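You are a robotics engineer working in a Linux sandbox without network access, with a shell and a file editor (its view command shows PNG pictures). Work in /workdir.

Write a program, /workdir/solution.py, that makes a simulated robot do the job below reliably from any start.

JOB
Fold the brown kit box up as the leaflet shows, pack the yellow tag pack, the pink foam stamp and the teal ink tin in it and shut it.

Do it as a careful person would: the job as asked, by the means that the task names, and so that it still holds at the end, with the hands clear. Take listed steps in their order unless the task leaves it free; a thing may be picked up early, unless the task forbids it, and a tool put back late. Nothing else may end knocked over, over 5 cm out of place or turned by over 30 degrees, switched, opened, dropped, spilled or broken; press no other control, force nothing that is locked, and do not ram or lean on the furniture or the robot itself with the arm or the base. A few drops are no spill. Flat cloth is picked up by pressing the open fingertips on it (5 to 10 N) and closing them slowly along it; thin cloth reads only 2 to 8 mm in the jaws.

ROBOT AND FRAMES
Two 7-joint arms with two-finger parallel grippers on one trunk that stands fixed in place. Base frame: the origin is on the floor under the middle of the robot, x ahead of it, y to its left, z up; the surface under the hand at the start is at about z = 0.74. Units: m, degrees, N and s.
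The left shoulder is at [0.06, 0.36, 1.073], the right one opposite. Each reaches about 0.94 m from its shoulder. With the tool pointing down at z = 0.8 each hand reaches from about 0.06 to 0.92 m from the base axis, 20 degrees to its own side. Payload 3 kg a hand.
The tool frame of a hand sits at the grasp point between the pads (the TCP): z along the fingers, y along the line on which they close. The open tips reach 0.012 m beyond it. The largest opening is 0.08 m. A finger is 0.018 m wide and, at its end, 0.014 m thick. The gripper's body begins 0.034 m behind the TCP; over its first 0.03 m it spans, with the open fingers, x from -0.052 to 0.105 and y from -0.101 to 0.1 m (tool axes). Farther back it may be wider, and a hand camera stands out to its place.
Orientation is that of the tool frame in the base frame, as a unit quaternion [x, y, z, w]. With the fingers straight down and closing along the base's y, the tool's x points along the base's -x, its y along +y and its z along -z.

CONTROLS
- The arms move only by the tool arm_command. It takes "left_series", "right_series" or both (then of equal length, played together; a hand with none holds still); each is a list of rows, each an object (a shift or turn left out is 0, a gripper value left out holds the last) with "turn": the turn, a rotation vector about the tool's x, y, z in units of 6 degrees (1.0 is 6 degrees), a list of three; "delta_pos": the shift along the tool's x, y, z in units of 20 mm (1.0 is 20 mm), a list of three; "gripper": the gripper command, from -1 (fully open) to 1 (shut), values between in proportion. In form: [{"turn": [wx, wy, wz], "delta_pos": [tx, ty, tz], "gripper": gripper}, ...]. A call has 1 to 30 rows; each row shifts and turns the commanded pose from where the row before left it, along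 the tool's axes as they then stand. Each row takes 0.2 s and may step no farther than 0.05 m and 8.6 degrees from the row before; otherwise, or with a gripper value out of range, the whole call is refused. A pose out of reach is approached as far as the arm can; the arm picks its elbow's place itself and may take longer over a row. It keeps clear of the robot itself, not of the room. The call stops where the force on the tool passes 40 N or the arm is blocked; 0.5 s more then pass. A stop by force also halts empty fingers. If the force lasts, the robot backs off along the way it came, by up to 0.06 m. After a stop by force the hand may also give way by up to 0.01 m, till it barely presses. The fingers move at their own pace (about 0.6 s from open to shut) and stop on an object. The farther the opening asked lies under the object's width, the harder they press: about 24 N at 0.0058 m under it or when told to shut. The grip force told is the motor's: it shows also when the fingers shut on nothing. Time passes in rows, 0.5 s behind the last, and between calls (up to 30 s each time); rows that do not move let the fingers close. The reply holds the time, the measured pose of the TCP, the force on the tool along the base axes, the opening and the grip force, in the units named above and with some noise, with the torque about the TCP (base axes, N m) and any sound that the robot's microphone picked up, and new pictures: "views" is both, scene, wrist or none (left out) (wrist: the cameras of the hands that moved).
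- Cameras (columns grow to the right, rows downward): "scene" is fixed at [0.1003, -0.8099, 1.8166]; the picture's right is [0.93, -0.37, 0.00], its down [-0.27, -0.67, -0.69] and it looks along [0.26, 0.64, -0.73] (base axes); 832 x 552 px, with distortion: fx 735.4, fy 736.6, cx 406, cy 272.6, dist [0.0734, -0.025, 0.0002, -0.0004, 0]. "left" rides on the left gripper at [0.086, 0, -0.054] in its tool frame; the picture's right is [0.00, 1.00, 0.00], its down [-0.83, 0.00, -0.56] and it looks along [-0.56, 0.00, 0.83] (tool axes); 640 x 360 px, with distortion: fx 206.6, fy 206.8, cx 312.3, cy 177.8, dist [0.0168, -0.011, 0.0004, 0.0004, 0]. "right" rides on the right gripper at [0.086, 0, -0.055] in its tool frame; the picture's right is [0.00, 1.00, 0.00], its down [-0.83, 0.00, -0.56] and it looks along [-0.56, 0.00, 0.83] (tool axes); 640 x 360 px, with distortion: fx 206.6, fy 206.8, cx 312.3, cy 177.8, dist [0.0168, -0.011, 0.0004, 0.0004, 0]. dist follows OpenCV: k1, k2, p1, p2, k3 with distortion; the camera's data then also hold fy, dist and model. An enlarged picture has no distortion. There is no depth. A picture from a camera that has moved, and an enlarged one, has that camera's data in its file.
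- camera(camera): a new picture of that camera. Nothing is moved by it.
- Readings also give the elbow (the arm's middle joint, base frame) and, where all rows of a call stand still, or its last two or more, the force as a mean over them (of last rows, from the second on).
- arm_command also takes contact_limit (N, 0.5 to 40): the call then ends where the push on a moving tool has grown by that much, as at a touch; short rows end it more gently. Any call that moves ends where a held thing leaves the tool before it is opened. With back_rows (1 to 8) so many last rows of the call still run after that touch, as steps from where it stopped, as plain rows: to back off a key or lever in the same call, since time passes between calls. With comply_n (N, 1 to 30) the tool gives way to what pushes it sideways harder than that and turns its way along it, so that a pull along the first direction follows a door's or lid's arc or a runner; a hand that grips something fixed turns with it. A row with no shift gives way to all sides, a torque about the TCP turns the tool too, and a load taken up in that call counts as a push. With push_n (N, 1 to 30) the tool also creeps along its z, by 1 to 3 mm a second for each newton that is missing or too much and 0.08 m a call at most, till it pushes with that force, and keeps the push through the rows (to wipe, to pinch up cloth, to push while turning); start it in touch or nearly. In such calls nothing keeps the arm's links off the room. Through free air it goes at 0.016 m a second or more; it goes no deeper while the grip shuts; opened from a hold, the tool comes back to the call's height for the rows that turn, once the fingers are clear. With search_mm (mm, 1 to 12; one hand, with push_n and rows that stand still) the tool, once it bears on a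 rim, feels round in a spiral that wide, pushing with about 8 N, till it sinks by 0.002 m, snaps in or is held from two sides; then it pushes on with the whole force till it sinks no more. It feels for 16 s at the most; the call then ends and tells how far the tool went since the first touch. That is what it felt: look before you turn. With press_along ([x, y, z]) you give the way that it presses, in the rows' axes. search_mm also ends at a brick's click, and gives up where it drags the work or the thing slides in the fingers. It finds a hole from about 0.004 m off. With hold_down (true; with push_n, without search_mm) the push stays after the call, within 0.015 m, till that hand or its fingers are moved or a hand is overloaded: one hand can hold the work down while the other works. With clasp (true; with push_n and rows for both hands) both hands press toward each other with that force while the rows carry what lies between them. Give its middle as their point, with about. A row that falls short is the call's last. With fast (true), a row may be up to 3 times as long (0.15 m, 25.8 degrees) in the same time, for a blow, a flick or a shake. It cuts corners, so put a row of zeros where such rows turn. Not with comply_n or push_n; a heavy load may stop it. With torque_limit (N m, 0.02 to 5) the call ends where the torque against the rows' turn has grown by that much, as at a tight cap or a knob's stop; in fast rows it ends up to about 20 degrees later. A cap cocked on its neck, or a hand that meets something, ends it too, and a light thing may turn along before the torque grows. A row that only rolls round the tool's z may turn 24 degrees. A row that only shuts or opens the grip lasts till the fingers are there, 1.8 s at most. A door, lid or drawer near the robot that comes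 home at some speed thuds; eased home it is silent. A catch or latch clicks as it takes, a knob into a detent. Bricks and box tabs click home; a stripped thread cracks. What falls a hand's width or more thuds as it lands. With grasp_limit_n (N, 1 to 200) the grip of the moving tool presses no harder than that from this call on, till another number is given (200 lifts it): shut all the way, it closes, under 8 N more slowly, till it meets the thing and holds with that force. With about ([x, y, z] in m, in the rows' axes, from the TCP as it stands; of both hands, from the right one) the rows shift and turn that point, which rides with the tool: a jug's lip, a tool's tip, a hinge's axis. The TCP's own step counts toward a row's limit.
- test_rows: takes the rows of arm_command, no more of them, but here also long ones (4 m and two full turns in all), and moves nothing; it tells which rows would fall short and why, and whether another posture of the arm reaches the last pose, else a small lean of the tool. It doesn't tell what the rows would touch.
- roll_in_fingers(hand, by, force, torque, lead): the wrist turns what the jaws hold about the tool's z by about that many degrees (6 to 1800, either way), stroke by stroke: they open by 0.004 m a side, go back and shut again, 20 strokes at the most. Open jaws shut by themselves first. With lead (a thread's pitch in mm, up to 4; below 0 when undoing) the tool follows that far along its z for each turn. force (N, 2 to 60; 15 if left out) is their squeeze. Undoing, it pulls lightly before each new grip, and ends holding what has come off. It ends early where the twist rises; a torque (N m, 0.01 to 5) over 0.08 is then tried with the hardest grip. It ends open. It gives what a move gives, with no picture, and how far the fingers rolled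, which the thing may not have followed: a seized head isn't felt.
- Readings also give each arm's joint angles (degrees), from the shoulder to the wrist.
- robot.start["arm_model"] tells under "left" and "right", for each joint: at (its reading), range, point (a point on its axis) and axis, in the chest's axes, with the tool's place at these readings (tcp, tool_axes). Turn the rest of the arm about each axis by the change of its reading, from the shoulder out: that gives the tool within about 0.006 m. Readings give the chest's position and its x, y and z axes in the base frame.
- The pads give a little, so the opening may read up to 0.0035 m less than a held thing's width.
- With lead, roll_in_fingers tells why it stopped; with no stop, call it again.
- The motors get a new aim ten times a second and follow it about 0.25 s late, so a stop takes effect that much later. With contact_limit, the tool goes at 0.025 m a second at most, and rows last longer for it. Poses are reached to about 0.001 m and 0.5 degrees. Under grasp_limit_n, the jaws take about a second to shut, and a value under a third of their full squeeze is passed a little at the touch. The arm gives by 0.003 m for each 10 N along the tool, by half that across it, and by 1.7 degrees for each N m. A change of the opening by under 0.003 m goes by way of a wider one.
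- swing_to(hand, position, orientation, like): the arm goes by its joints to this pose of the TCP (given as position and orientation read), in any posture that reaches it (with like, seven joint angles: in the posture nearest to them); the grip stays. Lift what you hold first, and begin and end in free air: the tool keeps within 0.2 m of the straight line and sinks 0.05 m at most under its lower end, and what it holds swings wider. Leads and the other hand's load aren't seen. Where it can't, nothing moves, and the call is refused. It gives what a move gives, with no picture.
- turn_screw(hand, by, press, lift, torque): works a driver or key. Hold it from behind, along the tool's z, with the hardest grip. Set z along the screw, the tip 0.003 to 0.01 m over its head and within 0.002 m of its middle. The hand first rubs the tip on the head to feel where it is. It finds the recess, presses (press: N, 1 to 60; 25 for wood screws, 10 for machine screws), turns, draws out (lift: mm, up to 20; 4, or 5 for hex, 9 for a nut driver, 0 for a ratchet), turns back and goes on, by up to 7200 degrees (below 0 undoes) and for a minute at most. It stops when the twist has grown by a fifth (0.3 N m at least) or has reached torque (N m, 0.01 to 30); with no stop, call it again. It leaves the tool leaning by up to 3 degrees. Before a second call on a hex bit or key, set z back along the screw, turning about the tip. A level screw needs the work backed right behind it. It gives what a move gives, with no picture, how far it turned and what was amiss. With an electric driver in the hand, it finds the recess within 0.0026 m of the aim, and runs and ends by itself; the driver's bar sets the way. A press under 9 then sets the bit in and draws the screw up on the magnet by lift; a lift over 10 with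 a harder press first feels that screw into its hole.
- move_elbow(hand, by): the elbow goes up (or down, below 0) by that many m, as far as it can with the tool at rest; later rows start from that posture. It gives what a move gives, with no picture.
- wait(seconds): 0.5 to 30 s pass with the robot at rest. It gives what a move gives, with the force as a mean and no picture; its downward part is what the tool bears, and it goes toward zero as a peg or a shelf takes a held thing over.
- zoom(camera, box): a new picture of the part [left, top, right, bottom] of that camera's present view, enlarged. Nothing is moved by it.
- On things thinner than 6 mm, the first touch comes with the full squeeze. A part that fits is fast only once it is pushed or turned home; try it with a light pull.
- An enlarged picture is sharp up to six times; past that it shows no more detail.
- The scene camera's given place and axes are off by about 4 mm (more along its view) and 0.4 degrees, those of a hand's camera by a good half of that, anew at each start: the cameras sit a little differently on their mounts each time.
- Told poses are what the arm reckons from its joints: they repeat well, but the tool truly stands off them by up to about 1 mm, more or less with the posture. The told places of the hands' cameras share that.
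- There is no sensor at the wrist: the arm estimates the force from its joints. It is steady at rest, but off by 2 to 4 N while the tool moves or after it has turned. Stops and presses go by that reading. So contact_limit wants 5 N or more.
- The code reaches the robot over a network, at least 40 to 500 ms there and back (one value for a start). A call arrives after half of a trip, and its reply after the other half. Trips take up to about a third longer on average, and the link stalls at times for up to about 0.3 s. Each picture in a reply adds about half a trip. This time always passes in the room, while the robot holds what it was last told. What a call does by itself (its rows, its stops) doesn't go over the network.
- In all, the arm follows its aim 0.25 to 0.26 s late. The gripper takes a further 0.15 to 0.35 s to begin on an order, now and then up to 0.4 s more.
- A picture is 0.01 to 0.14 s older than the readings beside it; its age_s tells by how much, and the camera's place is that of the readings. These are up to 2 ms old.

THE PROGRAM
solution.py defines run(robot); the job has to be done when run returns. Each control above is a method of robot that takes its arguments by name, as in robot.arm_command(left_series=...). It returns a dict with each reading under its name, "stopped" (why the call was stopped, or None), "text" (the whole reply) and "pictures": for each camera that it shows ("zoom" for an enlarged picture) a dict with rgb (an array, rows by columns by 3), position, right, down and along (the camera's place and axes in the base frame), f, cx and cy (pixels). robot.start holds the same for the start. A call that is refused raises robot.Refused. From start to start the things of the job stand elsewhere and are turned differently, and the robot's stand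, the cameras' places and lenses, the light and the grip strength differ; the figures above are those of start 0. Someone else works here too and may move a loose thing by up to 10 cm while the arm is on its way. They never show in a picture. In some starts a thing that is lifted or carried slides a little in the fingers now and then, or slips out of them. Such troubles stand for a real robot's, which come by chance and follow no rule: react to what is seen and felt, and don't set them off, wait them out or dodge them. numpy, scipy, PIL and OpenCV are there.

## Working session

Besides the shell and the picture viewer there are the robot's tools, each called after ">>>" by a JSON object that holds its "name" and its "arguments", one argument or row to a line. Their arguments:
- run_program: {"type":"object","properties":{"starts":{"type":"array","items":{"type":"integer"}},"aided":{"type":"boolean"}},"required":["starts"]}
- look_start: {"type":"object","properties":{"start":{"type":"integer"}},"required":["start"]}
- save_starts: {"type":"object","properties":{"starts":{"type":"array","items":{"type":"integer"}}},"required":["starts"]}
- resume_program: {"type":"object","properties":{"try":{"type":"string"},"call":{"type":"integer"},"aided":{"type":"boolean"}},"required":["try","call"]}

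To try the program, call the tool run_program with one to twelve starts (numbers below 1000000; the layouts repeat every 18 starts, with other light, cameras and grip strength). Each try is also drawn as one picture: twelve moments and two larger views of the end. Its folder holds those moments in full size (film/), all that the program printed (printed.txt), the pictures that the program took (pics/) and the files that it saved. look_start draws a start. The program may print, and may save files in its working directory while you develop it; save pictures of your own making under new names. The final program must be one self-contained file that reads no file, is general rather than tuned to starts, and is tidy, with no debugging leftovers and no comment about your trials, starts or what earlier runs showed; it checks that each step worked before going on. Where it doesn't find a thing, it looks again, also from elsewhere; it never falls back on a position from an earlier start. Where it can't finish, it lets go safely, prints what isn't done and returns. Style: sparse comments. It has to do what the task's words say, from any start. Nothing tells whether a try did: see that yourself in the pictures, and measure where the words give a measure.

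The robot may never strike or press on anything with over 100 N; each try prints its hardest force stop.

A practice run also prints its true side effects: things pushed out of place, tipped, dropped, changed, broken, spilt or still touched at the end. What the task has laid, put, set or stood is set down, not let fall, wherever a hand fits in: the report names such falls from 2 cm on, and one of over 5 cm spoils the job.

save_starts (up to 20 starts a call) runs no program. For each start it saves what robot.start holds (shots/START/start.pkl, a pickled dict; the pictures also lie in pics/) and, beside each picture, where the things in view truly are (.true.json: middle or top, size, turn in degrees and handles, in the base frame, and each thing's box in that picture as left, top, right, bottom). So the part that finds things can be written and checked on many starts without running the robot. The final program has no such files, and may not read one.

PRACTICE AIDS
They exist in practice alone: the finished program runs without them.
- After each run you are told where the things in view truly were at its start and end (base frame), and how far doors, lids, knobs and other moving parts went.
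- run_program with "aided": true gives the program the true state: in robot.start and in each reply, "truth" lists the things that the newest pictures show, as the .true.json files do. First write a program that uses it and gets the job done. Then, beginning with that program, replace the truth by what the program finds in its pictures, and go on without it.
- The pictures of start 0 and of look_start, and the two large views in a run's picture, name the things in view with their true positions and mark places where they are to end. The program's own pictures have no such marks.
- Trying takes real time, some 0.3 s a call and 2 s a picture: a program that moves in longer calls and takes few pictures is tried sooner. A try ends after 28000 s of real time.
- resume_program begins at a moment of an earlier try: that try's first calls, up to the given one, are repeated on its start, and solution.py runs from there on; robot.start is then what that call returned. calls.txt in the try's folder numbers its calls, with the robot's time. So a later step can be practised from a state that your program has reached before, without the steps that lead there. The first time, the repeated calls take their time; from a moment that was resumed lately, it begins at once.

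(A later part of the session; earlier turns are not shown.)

```bash
cd /workdir/dev; cat d_pack.py e_job.py aid.py eyes_true.py rec.py mk.sh mka.sh
```

```text
# ---------------------------------------------------------------- packing

Item = namedtuple("Item", "half height round slot")
ITEMS = {"yellow tag pack": Item((0.024, 0.0425), 0.018, False, (0.034, -0.003)),
         "pink foam stamp": Item((0.0225, 0.0225), 0.020, False, (-0.034, -0.032)),
         "teal ink tin": Item((0.024, 0.024), 0.021, True, (-0.034, 0.026))}
Prism = namedtuple("Prism", "centre yaw half top corner")


def grid(xs, ys, z):
    return [(x, y, z) for x in xs for y in ys]


def underside(width):
    """Points on the hand's lower faces, in tool axes from the middle of its tips."""
    points = grid((-.02, .02), np.linspace(-.101, .101, 11), -.046) + grid((-.052, -.036), (-.016, .016), -.050)
    points += grid((.085, .1, .113), (-.022, .022), -.058)
    for side in (1, -1):
        for out, z in ((0, 0), (FINGER, 0), (FINGER, -.018), (.02, -.033)):
            points += grid((-HALF_FINGER, 0, HALF_FINGER), (side * (width / 2 + out),), z)
    return np.array(points)


def clearance(points, prism):
    q = np.abs((points - prism.centre) @ rot(EZ, prism.yaw))[:, :2] - np.array(prism.half) + prism.corner
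    flat = np.linalg.norm(np.maximum(q, 0), axis=1) + np.minimum(q.max(1), 0) - prism.corner
    rise = points[:, 2] - prism.top
    return (np.hypot(np.maximum(flat, 0), np.maximum(rise, 0)) + np.minimum(np.maximum(flat, rise), 0)).min()


class Packer:
    def __init__(self, rig, eyes):
        self.rig, self.eyes, self.go = rig, eyes, rig.go

    def prism(self, name):
        centre, yaw = self.eyes.items[name]
        item, rig = ITEMS[name], self.rig
        return Prism(rig.axes.T @ (centre - rig.origin), yaw - heading(rig.axes), item.half, item.height, item.half[0] * item.round)

    def plan_grasp(self, name, tray):
        """The grasp that leaves most room to the other items, the box, the leaflet and the room's wall."""
        rig, target = self.rig, self.prism(name)
        solids = [self.prism(other) for other in self.eyes.items if other != name]
        home, axes = self.eyes.home
        solids.append(Prism(rig.axes.T @ (home + axes @ (0.27, -0.02, 0) - rig.origin), heading(rig.axes.T @ axes), (0.09, 0.22), 0.3, 0))
        if tray:
            solids.append(Prism(np.zeros(3), 0, (0.094, 0.084), 0.057, 0))
        wall = max(0.53, self.eyes.items[name][0][1] + 0.11)
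        step = 10 if ITEMS[name].round else 90 if target.half[0] == target.half[1] else 180
        options = []
        for azimuth in (target.yaw + 120 + np.arange(0, 360, step)) % 360 - 30:
            for tilt in (0, 4, -4, 8, -8):
                for play in (0.009, 0.005):
                    pose = touch(target.centre + (0, 0, 0.006), facing(azimuth) @ rot(EX, tilt), 2 * (target.half[0] + play))
                    points = underside(pose.width) @ pose.R.T + pose.tip
                    room = min(wall - (points @ rig.axes[1] + rig.origin[1]).max(), *(clearance(points, solid) for solid in solids))
                    if -15 <= azimuth <= 215:
                        options.append((min(room, 0.006) + 0.5 * play - 3e-4 * abs(tilt) - 1e-5 * abs(azimuth - 100), room, pose))
        return max(options, key=lambda option: option[0])[1:]

    def pick(self, name, tray):
        rig = self.rig
        for _ in range(4):
            before = self.eyes.items[name][0]
            room, grasp = self.plan_grasp(name, tray)
            self.go(left=above(grasp, 0.1))
            rig.set_elbow("left")
            self.eyes.find_items(["left"])
            print("pick", name, "room", round(room * 1000), "az", round(heading(grasp.R)), "moved", round(1000 * np.linalg.norm(self.eyes.items[name][0] - before)))  #D
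            if np.linalg.norm(self.eyes.items[name][0] - before) < 0.008:
                break
        room, grasp = self.plan_grasp(name, tray)
        self.go(left=above(grasp, 0.025))
        self.eyes.find_items(["left"])  #D
        self.go(left=grasp, step=0.008)
        self.go(left=moved(grasp, width=0.0), hold=3)
        self.go(left=moved(grasp, dz=0.07, width=0.0), step=0.02)
        if rig.width("left") < 0.04:
            raise Hitch(f"the {name} is not in the fingers")

    def put(self, name, x, y, z):
        place = touch((x, y, z), facing(90))
        self.go(left=touch((x, y, 0.076), place.R), step=0.03)
        self.eyes.find_items(["left"])  #D
        print("over", self.rig.width("left"), held(self.rig, name))  #D
        self.go(left=above(place, 0.008), step=0.015)
        self.go(left=place, step=0.004)
        print("low", self.rig.force("left").round(), held(self.rig, name))  #D
        self.go(left=moved(place, width=2 * ITEMS[name].half[0] + 0.007), hold=3)
        self.go(left=above(place, 0.08), step=0.02)

    def in_the_way(self, name):
        """Whether the item lies where the blank will be pushed."""
        item = self.prism(name)
        edge = np.array(grid(np.linspace(-0.18, 0.092, 40), (0.16, 0.18, 0.199), 0))
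        return clearance(edge, item) < 0.005

    def park(self, name):
        start = self.prism(name).centre
        others = [self.prism(other) for other in self.eyes.items if other != name]
        shape = np.r_[underside(0.064) @ facing(90).T, grid((-.024, .024), (-.043, 0, .043), 0)]
        spots = np.array(grid(np.arange(-0.13, 0.11, 0.02), np.arange(0.27, 0.38, 0.02), 0))
        x, y, _ = max(spots, key=lambda spot: min(0.02, *(clearance(shape + spot, o) for o in others)) - 0.02 * np.linalg.norm(spot - start))
        self.pick(name, False)
        self.put(name, x, y, 0.006)

    def packed(self, name):
        return np.linalg.norm(self.prism(name).centre[:2] - ITEMS[name].slot) < 0.012

    def pack(self, name):
        self.pick(name, True)
        self.put(name, *ITEMS[name].slot, 0.0105)


# ---------------------------------------------------------------- the job

class Job:
    def __init__(self, robot):
        self.rig = Rig(robot)
        self.eyes = Eyes(self.rig)
        self.fold, self.packer = Folder(self.rig, self.eyes), Packer(self.rig, self.eyes)

    def stand_back(self, left, right):
        """Lift the hands straight up, take them to their viewing poses and set the elbows."""
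        rig, views = self.rig, {"left": left, "right": right}
        rig.go(**{hand: above(rig.aimed(hand), max(0, min(0.11, views[hand].tip[2]) - rig.aimed(hand).tip[2])) for hand in HANDS})
        rig.go(hold=1, **views)
        for hand in HANDS:
            rig.set_elbow(hand, clear=True)

    def survey(self, right_y=-0.2):
        self.stand_back(touch((-0.01, 0.11, 0.16), outward("left", 3), OPEN), touch((-0.01, right_y, 0.16), outward("right", 3), OPEN))
        self.eyes.locate(HANDS)

    def step(self, name, act, done, look=None, tries=3):
        for _ in range(tries):
            if done():
                return
            stage(self.rig, name)  #D
            try:
                act()
            except Hitch as hitch:
                print(f"{name}: {hitch}")
                for hand in HANDS:
                    if self.rig.width(hand) < 0.02:
                        self.rig.release(hand, 0.03)
            stage(self.rig, name + ">", **AFTER.get(name, {}))  #D
            (look or self.survey)()
            log(self.rig, "== " + name, None)  #D
        if not done():
            raise Hitch(name)

    def run(self):
        rig, eyes, fold, packer = self.rig, self.eyes, self.fold, self.packer

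        def folded(least, *hinges):
            return lambda: all(eyes.angle[hinge] > least for hinge in hinges)

        def overview():
            self.stand_back(touch((0, 0.2, 0.2), facing(180, 15), OPEN), touch((0, -0.15, 0.2), facing(180, 15), OPEN))
            eyes.locate(HANDS)
            eyes.find_items(HANDS)

        def over_items():
            self.stand_back(touch((-0.01, 0.19, 0.2), outward("left", 3), OPEN), touch((-0.01, -0.3, 0.2), outward("right", 3), OPEN))
            eyes.locate(HANDS)
            eyes.find_items(["left"])

        def offset():
            return eyes.home[1].T @ (rig.origin - eyes.home[0])
        eyes.find_blank()
        overview()
        for name in ITEMS:
            self.step("park", lambda: packer.park(name), lambda: not packer.in_the_way(name), overview)
        self.step("shove", lambda: fold.shove(offset()[0] + 0.08), lambda: offset()[0] < -0.072)
        self.step("far side", fold.far_side, folded(70, "far side"))
        self.step("near side", fold.near_side, folded(70, "near side"))
        self.step("front ears", fold.front_ears, folded(70, "far front ear", "near front ear"))
        self.step("front wall", fold.front_wall, folded(80, "front wall"), tries=1)
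        self.step("back ears", fold.back_ears, folded(75, "far back ear", "near back ear"))
        self.step("carry", lambda: fold.carry(-0.08 - offset()[0], 0.08 - offset()[1]), lambda: offset()[1] > 0.07)
        self.step("far wing", fold.far_wing, folded(40, "far wing"))
        self.step("near wing", fold.near_wing, folded(40, "near wing"))
        self.step("flap1", fold.start_flap, folded(25, "flap"))
        self.step("flap2", fold.crease_flap, folded(78, "flap"))
        self.step("back wall", fold.back_wall, folded(25, "back wall"), over_items)
        for name in ITEMS:
            self.step("pack", lambda: packer.pack(name), lambda: packer.packed(name), over_items, 5)
        self.step("shut", fold.shut, folded(85, "lid"), tries=1)


def run(robot):
    Job(robot).run()

# ---- development aids
np.set_printoptions(precision=4, suppress=True, linewidth=200)
SHORT = {"left side": "Ls", "right side": "Rs", "left front ear": "Lfe", "right front ear": "Rfe", "front wall": "Fw", "wall top": "Wt", "inner wall": "Iw",
         "left back ear": "Lbe", "right back ear": "Rbe", "back wall": "Bw", "lid": "Lid", "left lid wing": "Lw", "right lid wing": "Rw", "lid flap": "Fl"}
MINE = {"far side": "Ls", "near side": "Rs", "far front ear": "Lfe", "near front ear": "Rfe", "front wall": "Fw", "wall top": "Wt", "inner wall": "Iw",
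        "far back ear": "Lbe", "near back ear": "Rbe", "back wall": "Bw", "lid": "Lid", "far wing": "Lw", "near wing": "Rw", "flap": "Fl"}
AFTER = {"far side": dict(Ls=85), "near side": dict(Rs=85), "front ears": dict(Lfe=84, Rfe=84), "front wall": dict(Fw=90, Wt=90, Iw=90, Ls=90, Rs=90), "back ears": dict(Lbe=90, Rbe=90),
         "far wing": dict(Lw=54), "near wing": dict(Rw=54), "flap1": dict(Fl=42), "flap2": dict(Fl=90), "back wall": dict(Bw=41, Lid=10), "shut": dict(Bw=90, Lid=90, Lw=88, Rw=88, Fl=90)}
def is_fake(rig): return getattr(rig.robot, "fake", False) is True
def true_angles(T): return {v: T["brown kit box " + k]["now"] for k, v in SHORT.items() if "brown kit box " + k in T}
def angles(r):
    T = {t["name"]: t for t in (r.get("truth") or [])}; b = T.get("brown kit box")
    return " ".join(f"{k}={v:.0f}" for k, v in true_angles(T).items()) + (f" box={b['centre'][:2]} yaw={b['yaw']}" if b else "")
def stage(rig, name, **ang):
    _TAG[0] = name
    if is_fake(rig): rig.robot.tag = name; rig.robot.rig = rig; rig.robot.ang = {**getattr(rig.robot, "ang", {}), **ang}
def log(rig, tag, names):
    if is_fake(rig): return
    T = rig.robot.T; A = true_angles(T); b = T.get("brown kit box"); o = [rig.robot.i, tag]
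    if names is not None: o += [h[0] + str((rig.measured(h).tip * 1000).round().astype(int).tolist()).replace(" ", "") + "F" + str(rig.force(h).round().astype(int).tolist()).replace(" ", "") for h in HANDS]
    else: o.append("t=%.0f" % rig.reply["time"])
    o += [f"{k}={v:.0f}" for k, v in A.items() if (names is None and abs(v) > 2) or (names and k in names.split())]
    if b: o += ["d" + str((rig.axes.T @ (np.array(b["centre"]) - rig.origin) * 1000).round().astype(int).tolist()).replace(" ", ""), "%.0f" % ((b["yaw"] - heading(rig.axes)) % 360 - 180)]
    print(*o, "sw%d,%d" % (rig.swivel("left"), rig.swivel("right")))
def held(rig, name):
    if is_fake(rig) or name not in rig.robot.T: return ""
    p, R = rig.tcp("left"); t = rig.robot.T[name]
    return ((np.array(t["centre"]) - p - TIP * R[:, 2]) @ R * 1000).round(1), round((t["yaw"] - heading(R) + 45) % 90 - 45), t["tilt"]

class Eyes:
    def __init__(s, rig): s.rig = rig; s.items = {}; s.angle = {k: 0 for k in MINE}; s.home = None
    def shoot(s, cams):
        for c in cams: s.rig.call("camera", camera=c)
    def find_blank(s): s.read(); s.home = (s.rig.origin.copy(), s.rig.axes.copy())
    def read(s):
        rig = s.rig
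        if is_fake(rig):
            s.angle = {k: getattr(rig.robot, "ang", {}).get(v, 0) for k, v in MINE.items()}
            if s.home is not None: return
        else: s.angle = {k: true_angles(rig.robot.T).get(v, 0) for k, v in MINE.items()}
        b = rig.robot.T["brown kit box"]; rig.origin = np.array([*b["centre"][:2], BOARD_Z]); rig.axes = rot(EZ, b["yaw"] - 180)
    def locate(s, cams):
        if len(cams) == 2 and not is_fake(s.rig): s.rig.call("arm_command", left_series=[{"delta_pos": [0, 0, 0]}], right_series=[{"delta_pos": [0, 0, 0]}], views="both")
        else: s.shoot(cams)
        s.read()
    def find_items(s, cams):
        rig = s.rig
        if not (rig.reply.get("pictures") or {}).get("left"): s.shoot(cams)
        for k in ITEMS:
            if k in rig.robot.T and not (is_fake(rig) and k in s.items): s.items[k] = (np.array([*rig.robot.T[k]["centre"][:2], BOARD_Z]), rig.robot.T[k]["yaw"])
        if is_fake(rig) and getattr(rig.robot, "put", None) is not None:
            k = min(s.items, key=lambda k: np.linalg.norm(s.items[k][0][:2] - rig.robot.got[:2])); s.items[k] = (np.array([*rig.robot.put[:2], BOARD_Z]), heading(rig.axes)); rig.robot.put = None

# ---- development harness: records every call; replays a recording up to the moment a resumed try begins
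import pickle as _pk, builtins as _bi, os as _os, traceback as _tb
_LOG = []
def print(*a, **k):
    if not _LOG: _LOG.append(open("log.txt", "w"))
    _bi.print(*a, file=_LOG[0], flush=True)
def _pack(r):
    r = dict(r); r["pictures"] = {k: {**p, "rgb": cv2.imencode(".png", p["rgb"], [cv2.IMWRITE_PNG_COMPRESSION, 1])[1]} for k, p in (r.get("pictures") or {}).items()}; return r
def _unpack(r):
    r = dict(r); r["pictures"] = {k: {**p, "rgb": cv2.imdecode(p["rgb"], 1)} for k, p in (r.get("pictures") or {}).items()}; return r
def _load(path):
    out = []
    with open(path, "rb") as f:
        while True:
            try: out.append(_pk.load(f))
            except EOFError: return out
class _Proxy:
    fake = False
    def __init__(s, robot):
        s.robot = robot; s.Refused = robot.Refused; s.f = open("rec.pkl", "wb"); s.old = []; s.i = 0; s.start = robot.start; s.T = {}
        if robot.start["time"] > 0:
            old = _load(f"/workdir/runs/{_FROM}/rec.pkl")
            k = min(range(len(old)), key=lambda i: abs(old[i][2].get("time", -9) - robot.start["time"]))
            s.old = old[:k + 1]; s.start = _unpack(old[0][2]); _bi.print("replaying", k, "calls")
        s.keep(("start", {}, s.old[0][2] if s.old else _pack(s.start), None))
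    def keep(s, e):
        _pk.dump(e, s.f); s.f.flush()
        for t in e[2].get("truth") or []: s.T[t["name"]] = t
    def __getattr__(s, name):
        def call(**kw):
            s.i += 1
            if s.i < len(s.old):
                e = s.old[s.i]
                if e[0] != name: raise SystemError(f"replay: call {s.i} was {e[0]}, now {name}")
                s.keep(e)
                if "refused" in e[2]: raise s.Refused(e[2]["refused"])
                return _unpack(e[2])
            if s.i == len(s.old): print("---- live from call", s.i)
            try: r = getattr(s.robot, name)(**kw)
            except s.Refused as e:
                s.keep((name, kw, {"refused": str(e)}, _TAG[0])); raise
            s.keep((name, kw, _pack(r), _TAG[0])); return r
        return call
_TAG = [None]
_run = run
def run(robot):
    if getattr(robot, "fake", False) is True: return _run(robot)
    P = _Proxy(robot)
    try: _run(P)
    except Exception as e:
        print(_tb.format_exc()); _bi.print("FAILED", repr(e)[:200])
    _bi.print("END", _TAG[0], "call", P.i, angles({"truth": list(P.T.values())}))
#!/bin/bash
# FROM=048_start3 mk.sh files...
cd /workdir/dev; (cat "$@"; echo "_FROM = '$FROM'"; cat rec.py) > ../solution.py; python3 -m py_compile ../solution.py
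#!/bin/bash
/workdir/dev/mk.sh a_base.py b_card.py c_steps.py d_pack.py e_job.py aid.py eyes_true.py "$@"
```

```bash
cd /workdir; ls runs/050_start11 runs/050_start11/film; ls runs/050_start11/pics | head -30; cat dev/plan.py dev/rect.py; cut -c1-220 runs/050_start11/log.txt | tail -40
```

```text
runs/050_start11:
calls.txt
film
film.png
log.txt
pics
printed.txt
rec.pkl
solution.py

runs/050_start11/film:
00_0s.png
01_18s.png
02_36s.png
03_63s.png
04_85s.png
05_114s.png
06_137s.png
07_178s.png
08_218s.png
09_263s.png
10_314s.png
11_355s.png
000_left.json
000_left.png
000_right.json
000_right.png
000_scene.json
000_scene.png
005_left.json
005_left.png
005_right.json
005_right.png
005_scene.json
005_scene.png
018_left.json
018_left.png
018_right.json
018_right.png
018_scene.json
018_scene.png
033_left.json
033_left.png
033_right.json
033_right.png
033_scene.json
033_scene.png
047_left.json
047_left.png
047_right.json
047_right.png
047_scene.json
047_scene.png
"""offline checks in the box frame (z=0 board top)"""
import sys; sys.path.insert(0, '/workdir/dev')
from arm import *
from lib0 import rot, frame, unit, EX, EY, EZ, DOWN
def pose(az, lean=0, laz=None):
    laz = az if laz is None else laz
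    R = frame(-EZ, [np.cos(np.radians(az)), np.sin(np.radians(az)), 0])
    return rot([-np.sin(np.radians(laz)), np.cos(np.radians(laz)), 0], lean) @ R
def tipp(p, R, w=0.0, off=(0, 0, 0)): return (np.array(p, float) - R @ (np.array(off) + [0, 0, T0]), R, w)
def onfloor(p, R, w=0.0):
    """middle of the tips over p, lowest corner at p[2]"""
    low = abs(R[2, 0]) * .0087 + abs(R[2, 1]) * (w / 2 + .0137)
    return tipp([p[0], p[1], p[2] + low], R, w)
ZM = 0.0015
def mirx(P): return [(-x, y) for x, y in P]
def rect(x0, x1, y0, y1): return [(x0, y0), (x1, y0), (x1, y1), (x0, y1)]
EAR = [(.095, .079), (.143, .079), (.143, .119), (.133, .139), (.095, .139)]
WING = [(.088, -.142), (.108, -.152), (.124, -.17), (.1327, -.192), (.1327, -.266), (.088, -.283)]
PANELS = {  # parent, point on hinge, axis, outline
    "base": (None, None, None, rect(-.0914, .0914, -.0815, .0818)),
    "Ls": ("base", (.0914, 0), -EY, rect(.0914, .145, -.079, .079)), "Rs": ("base", (-.0914, 0), EY, rect(-.145, -.0914, -.079, .079)),
    "Lfe": ("Ls", (0, .078), EX, EAR), "Rfe": ("Rs", (0, .078), EX, mirx(EAR)),
    "Lbe": ("Ls", (0, -.078), -EX, [(x, -y) for x, y in EAR]), "Rbe": ("Rs", (0, -.078), -EX, [(-x, -y) for x, y in EAR]),
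    "Fw": ("base", (0, .0818), EX, rect(-.0935, .0935, .0818, .1348)), "Wt": ("Fw", (0, .1348), EX, rect(-.089, .089, .1348, .1414)),
    "Iw": ("Wt", (0, .1414), EX, rect(-.089, .089, .1414, .1935)),
    "Bw": ("base", (0, -.0815), -EX, rect(-.0917, .0917, -.1346, -.0815)), "Lid": ("Bw", (0, -.1346), -EX, rect(-.088, .088, -.2875, -.1346)),
    "Lw": ("Lid", (.0874, 0), -EY, WING), "Rw": ("Lid", (-.0874, 0), EY, mirx(WING)),
    "Fl": ("Lid", (0, -.2875), -EX, [(-.088, -.2875), (.088, -.2875), (.07, -.335), (-.07, -.335)])}
def place(name, ang):
    par, h, ax, _ = PANELS[name]
    if par is None: return np.eye(3), np.zeros(3)
    R0, t0 = place(par, ang); R = rot(ax, ang.get(name, 0)); h = np.array([h[0], h[1], ZM])
    return R0 @ R, R0 @ (h - R @ h) + t0
def blank(ang):
    out = {}
    for k, (_, _, _, P) in PANELS.items():
        R, t = place(k, ang); out[k] = np.array([[x, y, z] for x, y in P for z in (0, .003)]) @ R.T + t
    return out
LAY = [(0.525, -.04, -3), (.665, .022, -3), (.574, .065, 2), (.598, -.098, 5), (.654, -.009, 10), (.548, .038, -6), (.727, 0, -5), (.689, .049, 3), (.581, -.086, 6)]
def check(L, R, ang={}, shift=(0, 0), lays=LAY, skip=(), verbose=True, tag="", sw=(0, 0)):
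    """L, R: (tcp, R, w) in the box frame"""
    H = {h: {k: V @ P[1].T + P[0] for k, V in hand_parts(P[2]).items()} for h, P in (("left", L), ("right", R)) if P is not None}
    o = tag
    if len(H) == 2: o += f" hh{nearest(H['left'], H['right'])[0]}"
    B = {k: v for k, v in blank(ang).items() if k not in skip and v[:, 2].max() > .004}
    leaf = {"leaf": np.array([[.165 - shift[0] + d + .51 * z, y - shift[1], z] for z in (0, .265) for y in (-.23, .19) for d in (0, .004)])}
    worst = (99, "", ""); wl = {h: (99,) for h in H}; qs = {h: [] for h in H}; err = 0
    for x, y, yaw in lays:
        Bm = rot(EZ, yaw); c = np.array([x, y, .746]) + Bm @ [shift[0], shift[1], 0]; A = {}
        for h, P in (("left", L), ("right", R)):
            if P is None: continue
            q, e = ik(h, c + Bm @ P[0], Bm @ P[1], swivel=0.27 * np.sin(np.radians(sw[h == "right"]))); err = max(err, e); qs[h].append(q)
            A[h] = {k: (V - c) @ Bm for k, V in parts(h, q, P[2]).items()}
            wl[h] = min(wl[h], nearest(A[h], leaf)[0])
        if len(A) == 2:
            arms = lambda d: {k: v for k, v in d.items() if k[0] == "l"}
            worst = min(worst, nearest(arms(A["left"]), A["right"])[0], nearest(A["left"], arms(A["right"]))[0])
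    if len(H) == 2: o += f" arm{worst}"
    for h in H:
        big = {k: v for k, v in H[h].items() if k[0] != "f"}
        Q = np.array(qs[h]); m = np.minimum(Q - LO, HI - Q).min(0)
        o += f" | {h[0]} floor {min(v[:, 2].min() for v in big.values()) * 1000:.0f} box{nearest(big, B, .03)[0]} leaf{wl[h][:2]} J{m.argmin() + 1}:{m.min():.0f}"
    if err > 1e-3: o += f" IK {err:.3f}"
    if verbose: print(o.replace("'", "").replace(", , ", ""))
    return o
import json, numpy as np, cv2
from PIL import Image
def load(p):
    d=json.load(open(p+'.json')); d['rgb']=np.array(Image.open(p+'.png').convert('RGB')); return d
def project(c,P):
    q=np.asarray(P,float)-np.array(c['position'])
    z=q@np.array(c['along']); x=q@np.array(c['right'])/z; y=q@np.array(c['down'])/z
    if c.get('dist') is not None:
        k1,k2,p1,p2,k3=c['dist']; r2=x*x+y*y; s=1+k1*r2+k2*r2*r2+k3*r2**3
        x,y=x*s+2*p1*x*y+p2*(r2+2*x*x), y*s+p1*(r2+2*y*y)+2*p2*x*y
    return np.stack([c['f']*x+c['cx'], c.get('fy',c['f'])*y+c['cy']],-1)
if __name__=='__main__':
    a=np.radians(3); c=np.array([0.609,-0.034])
    res=0.00035
    Ys=np.arange(-0.345,0.21,res); Xs=np.arange(-0.16,0.16,res)
    Y,X=np.meshgrid(Ys,Xs)
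    P=np.stack([c[0]+np.cos(a)*X-np.sin(a)*Y,c[1]+np.sin(a)*X+np.cos(a)*Y,0*X+0.749],-1)
    out=np.zeros(X.shape+(3,),np.uint8)
    for k in (5,4,3,2):
        cam=load(f'/workdir/runs/003_start3/pics/00{k}_zoom'); uv=project(cam,P).astype(np.float32)
        im=cv2.remap(cam['rgb'],uv[...,0],uv[...,1],cv2.INTER_LINEAR)
        ok=(uv[...,0]>1)&(uv[...,0]<cam['rgb'].shape[1]-2)&(uv[...,1]>1)&(uv[...,1]<cam['rgb'].shape[0]-2)
        out[ok]=im[ok]
    m=(out[...,0].astype(int)-out[...,2]>12)&(out[...,0]>70)
    cs,_=cv2.findContours(m.astype(np.uint8),cv2.RETR_CCOMP,cv2.CHAIN_APPROX_NONE)
    for cc in cs:
        if cv2.contourArea(cc)>300:
            ap=cv2.approxPolyDP(cc,1.6,True)[:,0]
            print([(round(Xs[j]*1000,1),round(Ys[i]*1000,1)) for i,j in ap].__repr__().replace('np.float64',''))
    Image.fromarray(out).save('/tmp/s.png')
83 == front wall t=180 Ls=91 Rs=89 Lfe=90 Rfe=90 Fw=90 Wt=86 Iw=93 Lbe=-12 Rbe=-20 d[0,0,1] 0 sw1,37
87 held 0.0027 l[90,51,31]F[0,2,8] r[-13,-201,160]F[0,1,-2] Ls=90 Rs=89 d[-1,-1,2] 0 sw6,37
89 top l[91,50,31]F[-1,-2,7] r[-58,-42,28]F[2,1,0] Lbe=-12 Rbe=157 d[-1,-1,1] 0 sw7,40
93 top l[91,50,31]F[2,0,8] r[60,-42,28]F[-1,0,-1] Lbe=162 Rbe=91 d[-1,-1,2] 0 sw7,46
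101 == back ears t=222 Ls=90 Rs=89 Lfe=90 Rfe=90 Fw=90 Wt=86 Iw=93 Lbe=94 Rbe=91 d[0,0,2] 0 sw1,35
105 held 0.0027 l[91,50,30]F[-1,1,9] r[-8,-199,160]F[1,1,-1] Ls=90 Rs=89 d[-1,0,2] 0 sw6,35
112 == carry t=237 Ls=90 Rs=89 Lfe=90 Rfe=90 Fw=90 Wt=86 Iw=93 Lbe=94 Rbe=91 d[0,0,2] 0 sw1,33
elbow right 49 35 [-42.  46.  53.]
116 seesaw l[-81,-178,4]F[-1,4,11] r[101,-249,20]F[0,1,-1] Lid=0 Lw=0 Rw=-7 d[0,-1,7] 0 sw2,36
118 hold l[-81,-179,5]F[-3,3,17] r[89,-251,16]F[5,-2,-4] Lid=3 Lw=12 Rw=-1 d[1,-2,2] 0 sw6,35
120 top l[-82,-180,4]F[-3,0,16] r[46,-253,52]F[3,-1,-2] Lid=0 Lw=92 Rw=0 d[3,-3,2] -1 sw6,33
elbow right 11 35 [-70.  35.  85.]
126 == far wing t=268 Ls=90 Rs=89 Lfe=90 Rfe=90 Fw=90 Wt=86 Iw=93 Lbe=94 Rbe=91 Lw=52 d[0,0,1] 0 sw1,35
129 pin l[-18,114,161]F[1,0,2] r[53,-289,11]F[-1,-2,25] Lid=-0 Lw=52 Rw=0 d[0,0,2] 0 sw1,41
131 under l[-92,-199,3]F[3,-1,2] r[53,-288,11]F[0,-2,24] Lid=-0 Lw=52 Rw=0 d[0,0,2] 0 sw8,41
133 top l[-44,-198,50]F[1,-1,1] r[53,-288,10]F[-1,-1,24] Lid=-0 Lw=52 Rw=1 d[0,1,2] 0 sw1,40
138 == near wing t=297 Ls=90 Rs=89 Lfe=90 Rfe=90 Fw=90 Wt=86 Iw=93 Lbe=94 Rbe=91 Lw=52 d[0,0,1] 0 sw1,33
141 pin l[-11,110,161]F[3,-2,1] r[53,-289,10]F[-2,-3,24] Lid=-0 Lw=52 Rw=1 d[0,0,2] 0 sw1,40
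143 under l[-92,-198,3]F[2,0,0] r[53,-289,10]F[-1,-1,24] Lid=-0 Lw=52 Rw=1 d[0,0,2] 0 sw6,40
145 top l[-45,-199,51]F[2,-1,2] r[53,-289,10]F[-1,-2,23] Lid=-0 Lw=52 Rw=1 d[0,0,2] 0 sw0,40
150 == near wing t=326 Ls=90 Rs=89 Lfe=90 Rfe=90 Fw=90 Wt=86 Iw=93 Lbe=94 Rbe=91 Lw=52 d[0,0,1] 0 sw1,34
153 pin l[-12,112,161]F[3,-1,0] r[52,-290,11]F[-1,-3,23] Lid=-0 Lw=52 Rw=1 d[0,1,2] 0 sw1,40
MISS 155 left [-3.3  2.2 -0.4] [ 0. -1.  1.]
155 under l[-93,-198,3]F[0,-1,1] r[52,-289,11]F[-1,-1,22] Lid=-0 Lw=52 Rw=1 d[0,1,2] 0 sw5,40
157 top l[-46,-199,50]F[1,0,1] r[52,-289,11]F[0,0,23] Lid=-0 Lw=52 Rw=1 d[0,1,2] 0 sw0,40
162 == near wing t=354 Ls=90 Rs=89 Lfe=90 Rfe=90 Fw=90 Wt=86 Iw=93 Lbe=94 Rbe=91 Lw=52 d[0,0,1] 0 sw1,33
Traceback (most recent call last):
  File "solution.py", line 918, in run
    try: _run(P)
         ~~~~^^^
  File "solution.py", line 814, in run
    Job(robot).run()
    ~~~~~~~~~~~~~~^^
  File "solution.py", line 804, in run
    self.step("near wing", fold.near_wing, folded(40, "near wing"))
    ~~~~~~~~~^^^^^^^^^^^^^^^^^^^^^^^^^^^^^^^^^^^^^^^^^^^^^^^^^^^^^^
  File "solution.py", line 772, in step
    raise Hitch(name)
<run_path>.Hitch: near wing
```

View /workdir/start0/pics/000_scene.png

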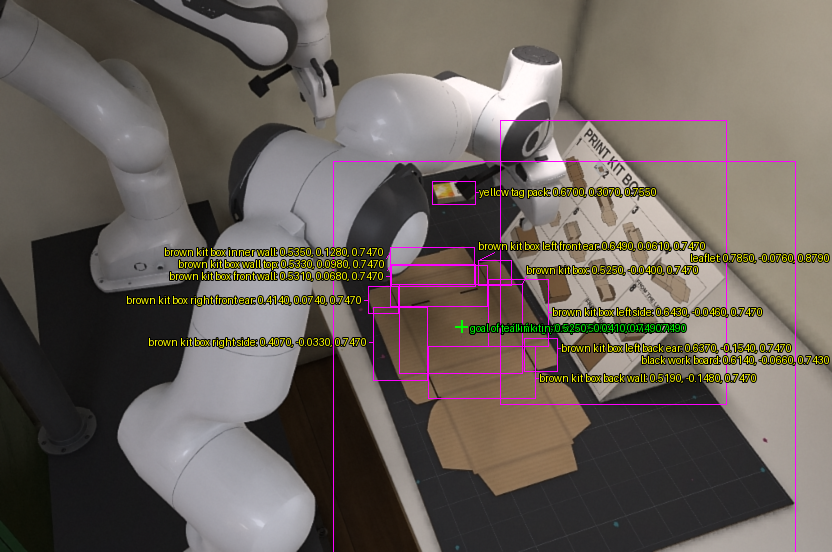

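```bash
cd /workdir; grep -n -i -A22 "def near_wing\|def s_nearwing\|def nearwing" runs/048_start11/solution.py | head -70; grep -n "wing" runs/048_start11/log.txt | cut -c1-260 | head -20
```

```text
(no output)
```

```bash
cd /workdir; sed -n 125,140p runs/050_start11/calls.txt | cut -c1-250; cat dev/fake.py; cat dev/arm.py
```

```text
125 267.6 s swing_to
126 268.5 s arm_command
127 270.4 s arm_command
128 271.5 s arm_command
129 274.0 s arm_command
130 277.1 s arm_command
131 279.8 s arm_command
132 282.9 s arm_command
133 285.4 s arm_command
134 290.1 s wait
135 291.8 s arm_command
136 293.3 s arm_command
137 296.2 s arm_command
138 297.1 s arm_command
139 299.0 s arm_command
140 300.1 s arm_command
"""kinematic stand-in for the robot: python3 fake.py [layouts]"""
import sys, pickle, json, glob, io, contextlib, importlib.util
from arm import *
from lib0 import rot, EZ
import plan
def truth(n):
    T = {}
    for f in glob.glob(f'/workdir/shots/{n}/pics/*.true.json'):
        d = json.load(open(f))
        for t in (d if isinstance(d, list) else d.get('things', d.get('truth'))): T[t['name']] = t
    return T
def swivel(q):
    F = fk(q); w = F[4][0] - SH; w /= np.linalg.norm(w); n = np.cross([0, 0, 1], w); n /= np.linalg.norm(n); e = F[3][0] - SH
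    return np.degrees(np.arctan2(-(e @ n), e @ np.cross(w, n)))
def set_swivel(q, a):
    p, R = fk(q)[7]; q = np.array(q, float)
    for _ in range(200):
        d = a - swivel(q)
        if abs(d) < 0.5: break
        nv = np.linalg.svd(jac(fk(q)))[2][-1]; nv = nv / np.abs(nv).max()
        s = (swivel(q + 0.1 * nv) - swivel(q)) / 0.1
        q2 = q + nv * np.clip(d / s, -2, 2)
        if (q2 > HI).any() or (q2 < LO).any(): break
        q, _ = follow("right", q2, p, R)
    return q
class Fake:
    fake = True
    class Refused(Exception): pass
    def __init__(s, n, gaps=True):
        s.start = pickle.load(open(f'/workdir/shots/{n}/start.pkl', 'rb')); T = truth(n); s.start['truth'] = list(T.values()); s.T = T
        b = T['brown kit box']; s.B = rot(EZ, b['yaw'] - 180); s.c = np.array([*b['centre'][:2], .746])
        s.q = {h: np.array(s.start[h + '_joint angles'], float) for h in ('left', 'right')}
        s.P = {h: (np.array(s.start[h + '_position']), Rot.from_quat(s.start[h + '_orientation']).as_matrix()) for h in s.q}
        s.wall = .645 if n in (1, 4, 8) else .6 if n in (3, 12, 14, 16) else .54; s.w = {h: .08 for h in s.q}; s.t = 0; s.tag = 'start'; s.stats = {}; s.gaps = gaps
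        s.leaf = {"leaf": np.array([[.165 + d + .51 * z, y, z] for z in (0, .265) for y in (-.23, .19) for d in (0, .004)])}
    def reply(s):
        r = {'stopped': None, 'text': '', 'time': s.t, 'pictures': {}, 'truth': []}
        for h in s.q:
            e = fk(s.q[h])[3][0]
            r.update({h + '_position': s.P[h][0].tolist(), h + '_orientation': Rot.from_matrix(s.P[h][1]).as_quat().tolist(), h + '_force': [0, 0, 0], h + '_wrist_torque': [0, 0, 0],
                      h + '_width': s.w[h], h + '_finger_force': 0, h + '_joint angles': s.q[h].tolist(), h + '_elbow': (M @ e if h == 'left' else e).tolist()})
        return r
    def low(s, k, v, extra=''):
        d = s.stats.setdefault(s.tag, {})
        if k not in d or v < d[k][0]: d[k] = (v, extra)
    def check(s, full):
        for h, q in s.q.items():
            m = np.minimum(q - LO, HI - q); s.low('J' + h[0], m.min(), f'q{m.argmin() + 1}'); s.low('sw' + h[0], -swivel(q)); s.low('si' + h[0], swivel(q)); s.low('q4' + h[0], q[3])
        if not (full and s.gaps): return
        A = {h: {k: (V - s.c) @ s.B for k, V in parts(h, s.q[h], s.w[h]).items()} for h in s.q}
        k, v = max(((k, V[:, 1].max()) for k, V in parts('left', s.q['left'], s.w['left']).items()), key=lambda e: e[1]); s.low('wall', (s.wall - v) * 1000, k)
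        arms = lambda d: {k: v for k, v in d.items() if k[0] == 'l'}; hand = lambda d: {k: v for k, v in d.items() if k[0] != 'l'}
        g = min(nearest(arms(A['left']), A['right'])[0], nearest(hand(A['left']), arms(A['right']))[0]); s.low('arm', g[0], g[1] + '-' + g[2])
        g = nearest(hand(A['left']), hand(A['right']), .04)[0]; s.low('hand', g[0], g[1] + '-' + g[2])
        if getattr(s, 'ang', None):
            off = s.B.T @ (s.rig.origin - s.c); P = {k: v + off for k, v in plan.blank(s.ang).items() if v[:, 2].max() > .004}
            for h in A:
                g = nearest({k: v for k, v in A[h].items() if k[0] not in 'fg'}, P, .03)[0]; s.low('box' + h[0], g[0], g[1] + '-' + g[2])
        for h in A:
            g = nearest(A[h], s.leaf, .04)[0]; s.low('leaf', g[0], h[0] + g[1])
            k, v = min(((k, V[:, 2].min()) for k, V in A[h].items() if k[0] not in 'fg'), key=lambda e: e[1]); s.low('z' + h[0], v * 1000, k)
    def arm_command(s, left_series=None, right_series=None, **kw):
        S = {h: v for h, v in (('left', left_series), ('right', right_series)) if v}
        n = len(next(iter(S.values()))); assert n <= 30
        for i in range(n):
            for h, rows in S.items():
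                row = rows[i]; p, R = s.P[h]; d = np.array(row.get('delta_pos', [0, 0, 0])) * .02; t = np.array(row.get('turn', [0, 0, 0])) * 6
                k = 3 if kw.get('fast') else 1
                assert np.linalg.norm(d) <= .05 * k and (np.linalg.norm(t) <= 8.6 * k or (np.abs(t[:2]).max() < 1e-9 and abs(t[2]) <= 24))
                s.P[h] = (p + R @ d, R @ Rot.from_rotvec(np.radians(t)).as_matrix())
                if 'gripper' in row:
                    w = (1 - row['gripper']) * .04; item = h == 'left' and s.tag in ('pack', 'park')
                    if item and w < .01 and s.w[h] > .05: s.got = s.P[h][0]
                    if item and w > .05 and s.w[h] < .05: s.put = s.P[h][0]
                    s.w[h] = max(w, .045 if item else .0025)
                s.q[h], e = follow(h, s.q[h], *s.P[h]); s.low('err' + h[0], -e * 1000)
            s.t += .2; s.check(i % 4 == 1 or i == n - 1)
        s.t += .75
        return s.reply()
    def wait(s, seconds): s.t += seconds + .3; return s.reply()
    def move_elbow(s, hand, by, deg=0):
        s.q[hand] = set_swivel(s.q[hand], deg); s.t += 2; s.check(True); return s.reply()
    def swing_to(s, hand, position, orientation, like=None):
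        s.P[hand] = (np.array(position), Rot.from_quat(orientation).as_matrix())
        s.q[hand], e = follow(hand, like, *s.P[hand]); s.low('err' + hand[0], -e * 1000); s.t += 3; s.check(True); return s.reply()
    def camera(s, camera): return s.reply()
def one(n):
    spec = importlib.util.spec_from_file_location('sol', '/workdir/solution.py'); m = importlib.util.module_from_spec(spec); spec.loader.exec_module(m)
    f = Fake(n)
    with contextlib.redirect_stdout(io.StringIO()): getattr(m, 'dry', m.run)(f)
    return f.stats, f.t, f.q
if __name__ == '__main__':
    from multiprocessing import Pool
    L = [int(a) for a in sys.argv[1:]] or [0, 2, 4, 7, 8, 11, 14, 16]
    with Pool(2) as p: res = p.map(one, L)
    for tag in res[0][0]:
        o = f'{tag:11s}'
        for k in ('errl', 'errr', 'Jl', 'Jr', 'q4l', 'q4r', 'swl', 'sil', 'swr', 'sir', 'wall', 'arm', 'hand', 'leaf', 'boxl', 'boxr', 'zl', 'zr'):
            c = [(r[0][tag][k][0], n, r[0][tag][k][1]) for r, n in zip(res, L) if k in r[0].get(tag, {})]
            if not c: continue
            v, n, e = min(c)
            if k[:2] == 'sw' and v > -22 - 22 * (k[2] == 'r') or k == 'sir' and v > 22 or k[:3] == 'err' and v > -1 or k[0] == 'J' and v > 12 or k[:2] == 'q4' and v > 45 or k in ('hand', 'leaf') and v >= 30 or k[:3] == 'box' and v >= 15 or k == 'arm' and v >= 50 or k[0] == 'z' and v > 30 or k == 'sil' and v > -10 or k == 'wall' and v > 60: continue
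            o += f' {k}={-v if k[:2] in ("sw", "er") else v:.0f}{e and ":" + e}@{n}'
        len(o) > 12 and print(o)
    print('time', round(res[0][1]), *([r[2] for r in res] if len(L) == 1 else []))
"""offline Franka model (left arm mirrored in y)"""
import numpy as np
from scipy.spatial.transform import Rotation as Rot
from scipy.spatial import ConvexHull
from scipy.optimize import least_squares
SH = np.array([0.06, -0.36, 1.073]); M = np.diag([1., -1, 1])
def rz(a): c, s = np.cos(a), np.sin(a); return np.array([[c, -s, 0], [s, c, 0], [0, 0, 1]])
def rx(a): c, s = np.cos(a), np.sin(a); return np.array([[1, 0, 0], [0, c, -s], [0, s, c]])
DH = [(0, 0, 0), (0, 0, -90), (0, .316, 90), (.0825, 0, 90), (-.0825, .384, -90), (0, 0, 90), (.088, 0, 90)]
LO = np.array([-164, -99, -164, 6, -164, -33, -209.]); HI = np.array([164, 99, 164, 174, 164, 179, 119.])
def fk(q):
    """right arm; q readings in degrees -> list of (p,R) for links 1..7 and the tool"""
    t = np.radians([q[0], q[1], q[2], -q[3], q[4], 180 - q[5] + 0, q[6]])
    t[5] = np.radians(180 - q[5])
    p, R, out = SH.copy(), np.eye(3), []
    for (a, d, al), th in zip(DH, t):
        p = p + R[:, 0] * a; R = R @ rx(np.radians(al)); p = p + R[:, 2] * d; R = R @ rz(th); out.append((p, R))
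    out.append((p + R[:, 2] * 0.207, R @ rz(np.pi)))
    return out
def mir(p, R): return M @ p, M @ R @ M
def ik(h, p, R, q0=None, swivel=0.0):
    if h == "left": p, R = mir(p, R)
    az = np.degrees(np.arctan2(p[1] - SH[1], p[0] - SH[0]))
    hd = (np.degrees(np.arctan2(R[1, 0], R[0, 0])) - 180 + 60) % 360 - 60
    q0 = np.array([az, 20, 0, 115, 0, 45, np.clip(az - hd, -205, 115)]) if q0 is None else q0
    def f(q):
        F = fk(q); w = F[4][0] - SH; n = np.cross([0, 0, 1], w); n /= np.linalg.norm(n)
        return np.r_[(F[7][0] - p) * 5, Rot.from_matrix(F[7][1].T @ R).as_rotvec(), ((F[3][0] - SH) @ n + swivel) * 2, 1e-4 * np.radians(q[2])]
    s = least_squares(f, np.clip(q0, LO + .1, HI - .1), bounds=(LO, HI))
    return s.x, np.abs(s.fun[:6]).max()

def jac(F):
    sg = np.array([1, 1, 1, -1, 1, -1, 1.])
    return np.array([np.r_[np.cross(F[i][1][:, 2], F[7][0] - F[i][0]), F[i][1][:, 2]] * sg[i] for i in range(7)]).T
def follow(h, q, p, R, W=np.ones(7), step=0.02, turn=4):
    """differential IK along the straight way to (p, R)"""
    if h == "left": p, R = mir(p, R)
    q = np.array(q, float); p0, R0 = fk(q)[7]; rv = Rot.from_matrix(R0.T @ R).as_rotvec()
    n = max(1, int(np.ceil(max(np.linalg.norm(p - p0) / step, np.degrees(np.linalg.norm(rv)) / turn))))
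    for i in range(1, n + 1):
        pi, Ri = p0 + (p - p0) * i / n, R0 @ Rot.from_rotvec(rv * i / n).as_matrix()
        for _ in range(6):
            F = fk(q); e = np.r_[pi - F[7][0], Rot.from_matrix(Ri @ F[7][1].T).as_rotvec()]
            if np.abs(e).max() < 2e-4: break
            J = jac(F) * W; free = np.ones(7)
            for _ in range(3):
                Jf = J * free; dq = np.degrees(W * free * (Jf.T @ np.linalg.solve(Jf @ Jf.T + 1e-5 * np.eye(6), e)))
                bad = (q + dq > HI) | (q + dq < LO)
                if not bad.any(): break
                free[bad] = 0
            q = np.clip(q + dq, LO, HI)
    return q, np.abs(e).max()
def cyl(a, b, r, n=12):
    a, b = np.array(a, float), np.array(b, float); z = (b - a) / np.linalg.norm(b - a)
    x = np.cross(z, [0.3, 0.5, 0.81]); x /= np.linalg.norm(x); y = np.cross(z, x)
    c = np.array([r * (np.cos(t) * x + np.sin(t) * y) for t in np.arange(n) * 2 * np.pi / n])
    return np.r_[a + c, b + c]
def box(x, y, z): return np.array([[i, j, k] for i in x for j in y for k in z], float)
T0 = 0.0123
def hand_parts(w):
    P = {"body": np.r_[box((-.02, .02), (-.101, .101), (-.034, -.034)), box((-.026, .026), (-.101, .101), (-.085, -.045)), box((-.032, .032), (-.04, .04), (-.10, -.04))],
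         "block": box((-.052, -.02), (-.016, .016), (-.078, -.038)),
         "cam": np.r_[box((.085, .113), (-.022, .022), (-.075, -.046)), box((.07, .07), (-.022, .022), (-.075, -.055))],
         "stalk": box((.02, .09), (-.008, .008), (-.10, -.075))}
    for s in (1, -1):
        P[f"f{s}"] = box((-.0087, .0087), (s * w / 2, s * (w / 2 + .0137)), (T0, T0 - .018))
        P[f"g{s}"] = np.r_[box((-.009, .009), (s * w / 2, s * (w / 2 + .0137)), (T0 - .018,)), box((-.0105, .0105), (s * w / 2, s * (w / 2 + .025)), (-.034,))]
    return P
LINKS = {2: {"l3": np.r_[cyl((0, 0, -.2), (0, 0, -.05), .056), cyl((.0825, .0, 0), (.0825, .11, 0), .056)]},
         3: {"l4": np.r_[cyl((0, 0, 0), (0, 0, .11), .056), cyl((-.0825, .08, 0), (-.0825, .125, 0), .056)]},
         4: {"l5a": np.r_[cyl((0, 0, -.26), (0, 0, -.21), .056), box((-.04, .04), (.03, .085), (-.13,))],
             "l5b": np.r_[box((-.035, .035), (.05, .085), (-.14,)), cyl((0, .05, 0), (0, .11, 0), .047), cyl((0, .11, 0), (0, .125, 0), .03)]},
         5: {"l6": np.r_[cyl((0, 0, -.04), (0, 0, .052), .047), cyl((.088, -.05, 0), (.088, .08, 0), .044)]},
         6: {"l7": cyl((0, 0, .05), (0, 0, .107), .044)}}
def parts(h, q, w=0.0):
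    F = fk(q); out = {}
    for i, d in LINKS.items():
        for k, V in d.items(): out[k] = V @ F[i][1].T + F[i][0]
    for k, V in hand_parts(w).items(): out[k] = V @ F[7][1].T + F[7][0]
    return {k: V @ M for k, V in out.items()} if h == "left" else out
def gap(A, B):
    """distance of two convex point sets (0 if they overlap), Gilbert's method"""
    v = A.mean(0) - B.mean(0); best = -1
    for _ in range(150):
        n = np.linalg.norm(v)
        if n < 3e-4: return 0.0
        s = A[np.argmin(A @ v)] - B[np.argmax(B @ v)]
        best = max(best, s @ v / n)
        if n - best < 4e-4: break
        d = s - v; v = v + d * np.clip(-(v @ d) / (d @ d), 0, 1)
    return max(best, 0.0)
def nearest(PA, PB, lim=0.06, k=1):
    res = []
    for a, A in PA.items():
        la, ha = A.min(0), A.max(0)
        for b, B in PB.items():
            if np.linalg.norm(np.maximum(0, np.maximum(la - B.max(0), B.min(0) - ha))) > lim: continue
            res.append((round(gap(A, B) * 1000), a, b))
    return sorted(res)[:k] or [(round(lim * 1000), "", "")]
if __name__ == "__main__":
    import json
    d = json.load(open("/workdir/runs/020_start3/cal.json"))
    e = d[0]; F = fk(e["right_joint angles"]); print(F[7][0], e["right_position"], F[3][0], e["right_elbow"], F[7][1].round(2), Rot.from_quat(e["right_orientation"]).as_matrix().round(2))
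    F = fk(e["left_joint angles"]); print(mir(*F[7]), e["left_position"], Rot.from_quat(e["left_orientation"]).as_matrix().round(2))
    for e in d:
        if e["tag"] in ("limit", "free"):
            print(e["tag"], nearest(parts("left", e["left_joint angles"]), parts("right", e["right_joint angles"]), k=2), round(np.linalg.norm(e["left_force"])), round(np.linalg.norm(e["right_force"])), len(e["text"]))
```

```bash
cd /workdir; ls dev/old; grep -n "^def " runs/048_start11/solution.py | cut -c1-100; ls runs/048_start11; grep -n "Rw" runs/048_start11/printed.txt runs/048_start11/log.txt 2>/dev/null| grep -i "wing\|under\|scoop" | cut -c1-250 | head
```

```text
e1.py
e10.py
e11.py
e12.py
e13.py
e14.py
e15.py
e16.py
e2.py
e3.py
e4.py
e5.py
e6.py
e7.py
e8.py
e9.py
fake.py
lib0.py
m.py
pk.py
st.py
st_old1.py
t2.py
4:def unit(v):
6:def rot(axis, deg):
10:def frame(z, x):
107:def angles(r):
131:def one_row(cur, tg):
133:def probe(g, left, right):
141:def pose(az, lean=0, laz=None):
145:def low(R, w=0.0): return abs(R[2, 0]) * .0085 + abs(R[2, 1]) * (w / 2 + .0137)
146:def shove(g, b, S):
156:def nat(h, lean, roll=0, twist=0): return rot(EZ, twist) @ rot(EY, roll) @ pose(90 * SIDE[h], le
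157:def finger(b, h, side, x, y, z, lean, roll, w=0.08, outer=False, back=0.0, twist=0):
160:def up(P, dz): return (P[0] + [0, 0, dz],) + tuple(P[1:])
161:def pad(b, h, sg, XH, L, Y, th, roll, lean, d=0.002, below=0.008):
166:def arc(a, c, n=7): return np.linspace(a, c, int(abs(c - a) / n) + 2)[1:]
168:def sides(g, b):
197:def pinch(b, h, sg, Y, z=0.03, w=None, lean=12, out=0.0): return b.tip(sg * (XS + out), Y, z, na
198:def grab(g, b, h, sg, Y, lean=12, **other):
203:def ear_pose(b, h, sg, th, z=0.028, rc=0.045, gap=0.0, out=0.0):
208:def ear(g, b, h, sg, top=145, out=0.0, N=None):
215:def chain_pose(b, X, th, lean=25, gap=0.0, deep=0.013):
218:def over_pose(b, X, ph, r=0.044):
221:def front(g, b):
234:def fork(b, X, Y, z, roll, w, outer=False, back=0.0):
237:def chain2(b, X, th, roll=22, gap=0.0, deep=0.013):
240:def over2(b, X, ph, w, r=0.046, roll=20):
243:def fork2(b, X, Y, z, roll, w):
247:def front2(g, b):
258:def roll(g, b):
273:def back_ears(g, b):
283:def carry(g, b, h, dx, dy):
287:def let_go(g, h, w=0.03, dz=0.065):
291:def wings(g, b):
307:def nearw(g, b):
322:def push_pose(b, X, YH, zh, L, th, lean=25, gap=0.0, deep=0.009, inset=0.011):
326:def flap(g, b):
346:def lid_axes(ph):
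348:def on_lid(ph, X, r, d, bw=90):
351:def back_wall(g, b):
366:def back_off(g, b):
372:def on_wing(th, s=0.027):
374:def vee(b, ph, th, r=0.114, bw=90, roll=None, X=None):
381:def poke(b, ph, th, r=0.122, out=0.0):
385:def shift(P, b, dy): return (P[0] + b.B @ [0, dy, 0],) + tuple(P[1:])
386:def shut(g, b):
429:def grid(xs, ys, z): return [(x, y, z) for x in xs for y in ys]
430:def underside(w):
436:def prism_gap(P, c, yaw, hx, hy, top, corner=0.0):
440:def item_prism(name, seen):
442:def see_items(g, b):
444:def yaw_of(B): return np.degrees(np.arctan2(B[1, 0], B[0, 0]))
445:def plan_grasp(b, name, seen, tray):
460:def at_tips(p, R, w=None): return (np.array(p) - 0.0123 * R[:, 2], R, w)
461:def pick(g, b, name, tray):
475:def held(g, name):
478:def put(g, name, p, R, z):
484:def outline(name, seen):
488:def clear_way(g, b):
499:def pack(g, b):
508:def print(*a, **k):
512:def mark(g, b, tag, views=True):
516:def whole(g, b):
534:def run(robot):
calls.txt
film
film.png
log.txt
pics
printed.txt
solution.py
runs/048_start11/log.txt:62:under l[ -86.7 -195.8   27.8] F[2. 0. 1.] r[ -53.8 -339.6    6.1] F[ 0.  1. -1.] Bw=-0 Lid=-0 Lw=54 Rw=83 Fl=1 [-8.  4. 13.] -174.0 7 sw 6 33
runs/048_start11/log.txt:77:under l[-91.1  49.7  50.6] F[ 1. -2.  0.] r[ -84.4 -293.2    8.8] F[ 1.  0. -2.] Lbe=91 Rbe=89 Bw=-2 Lid=-1 Lw=54 Rw=54 Fl=90 [ 0.  0. 18.] -171.0 8 sw 16 10
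```

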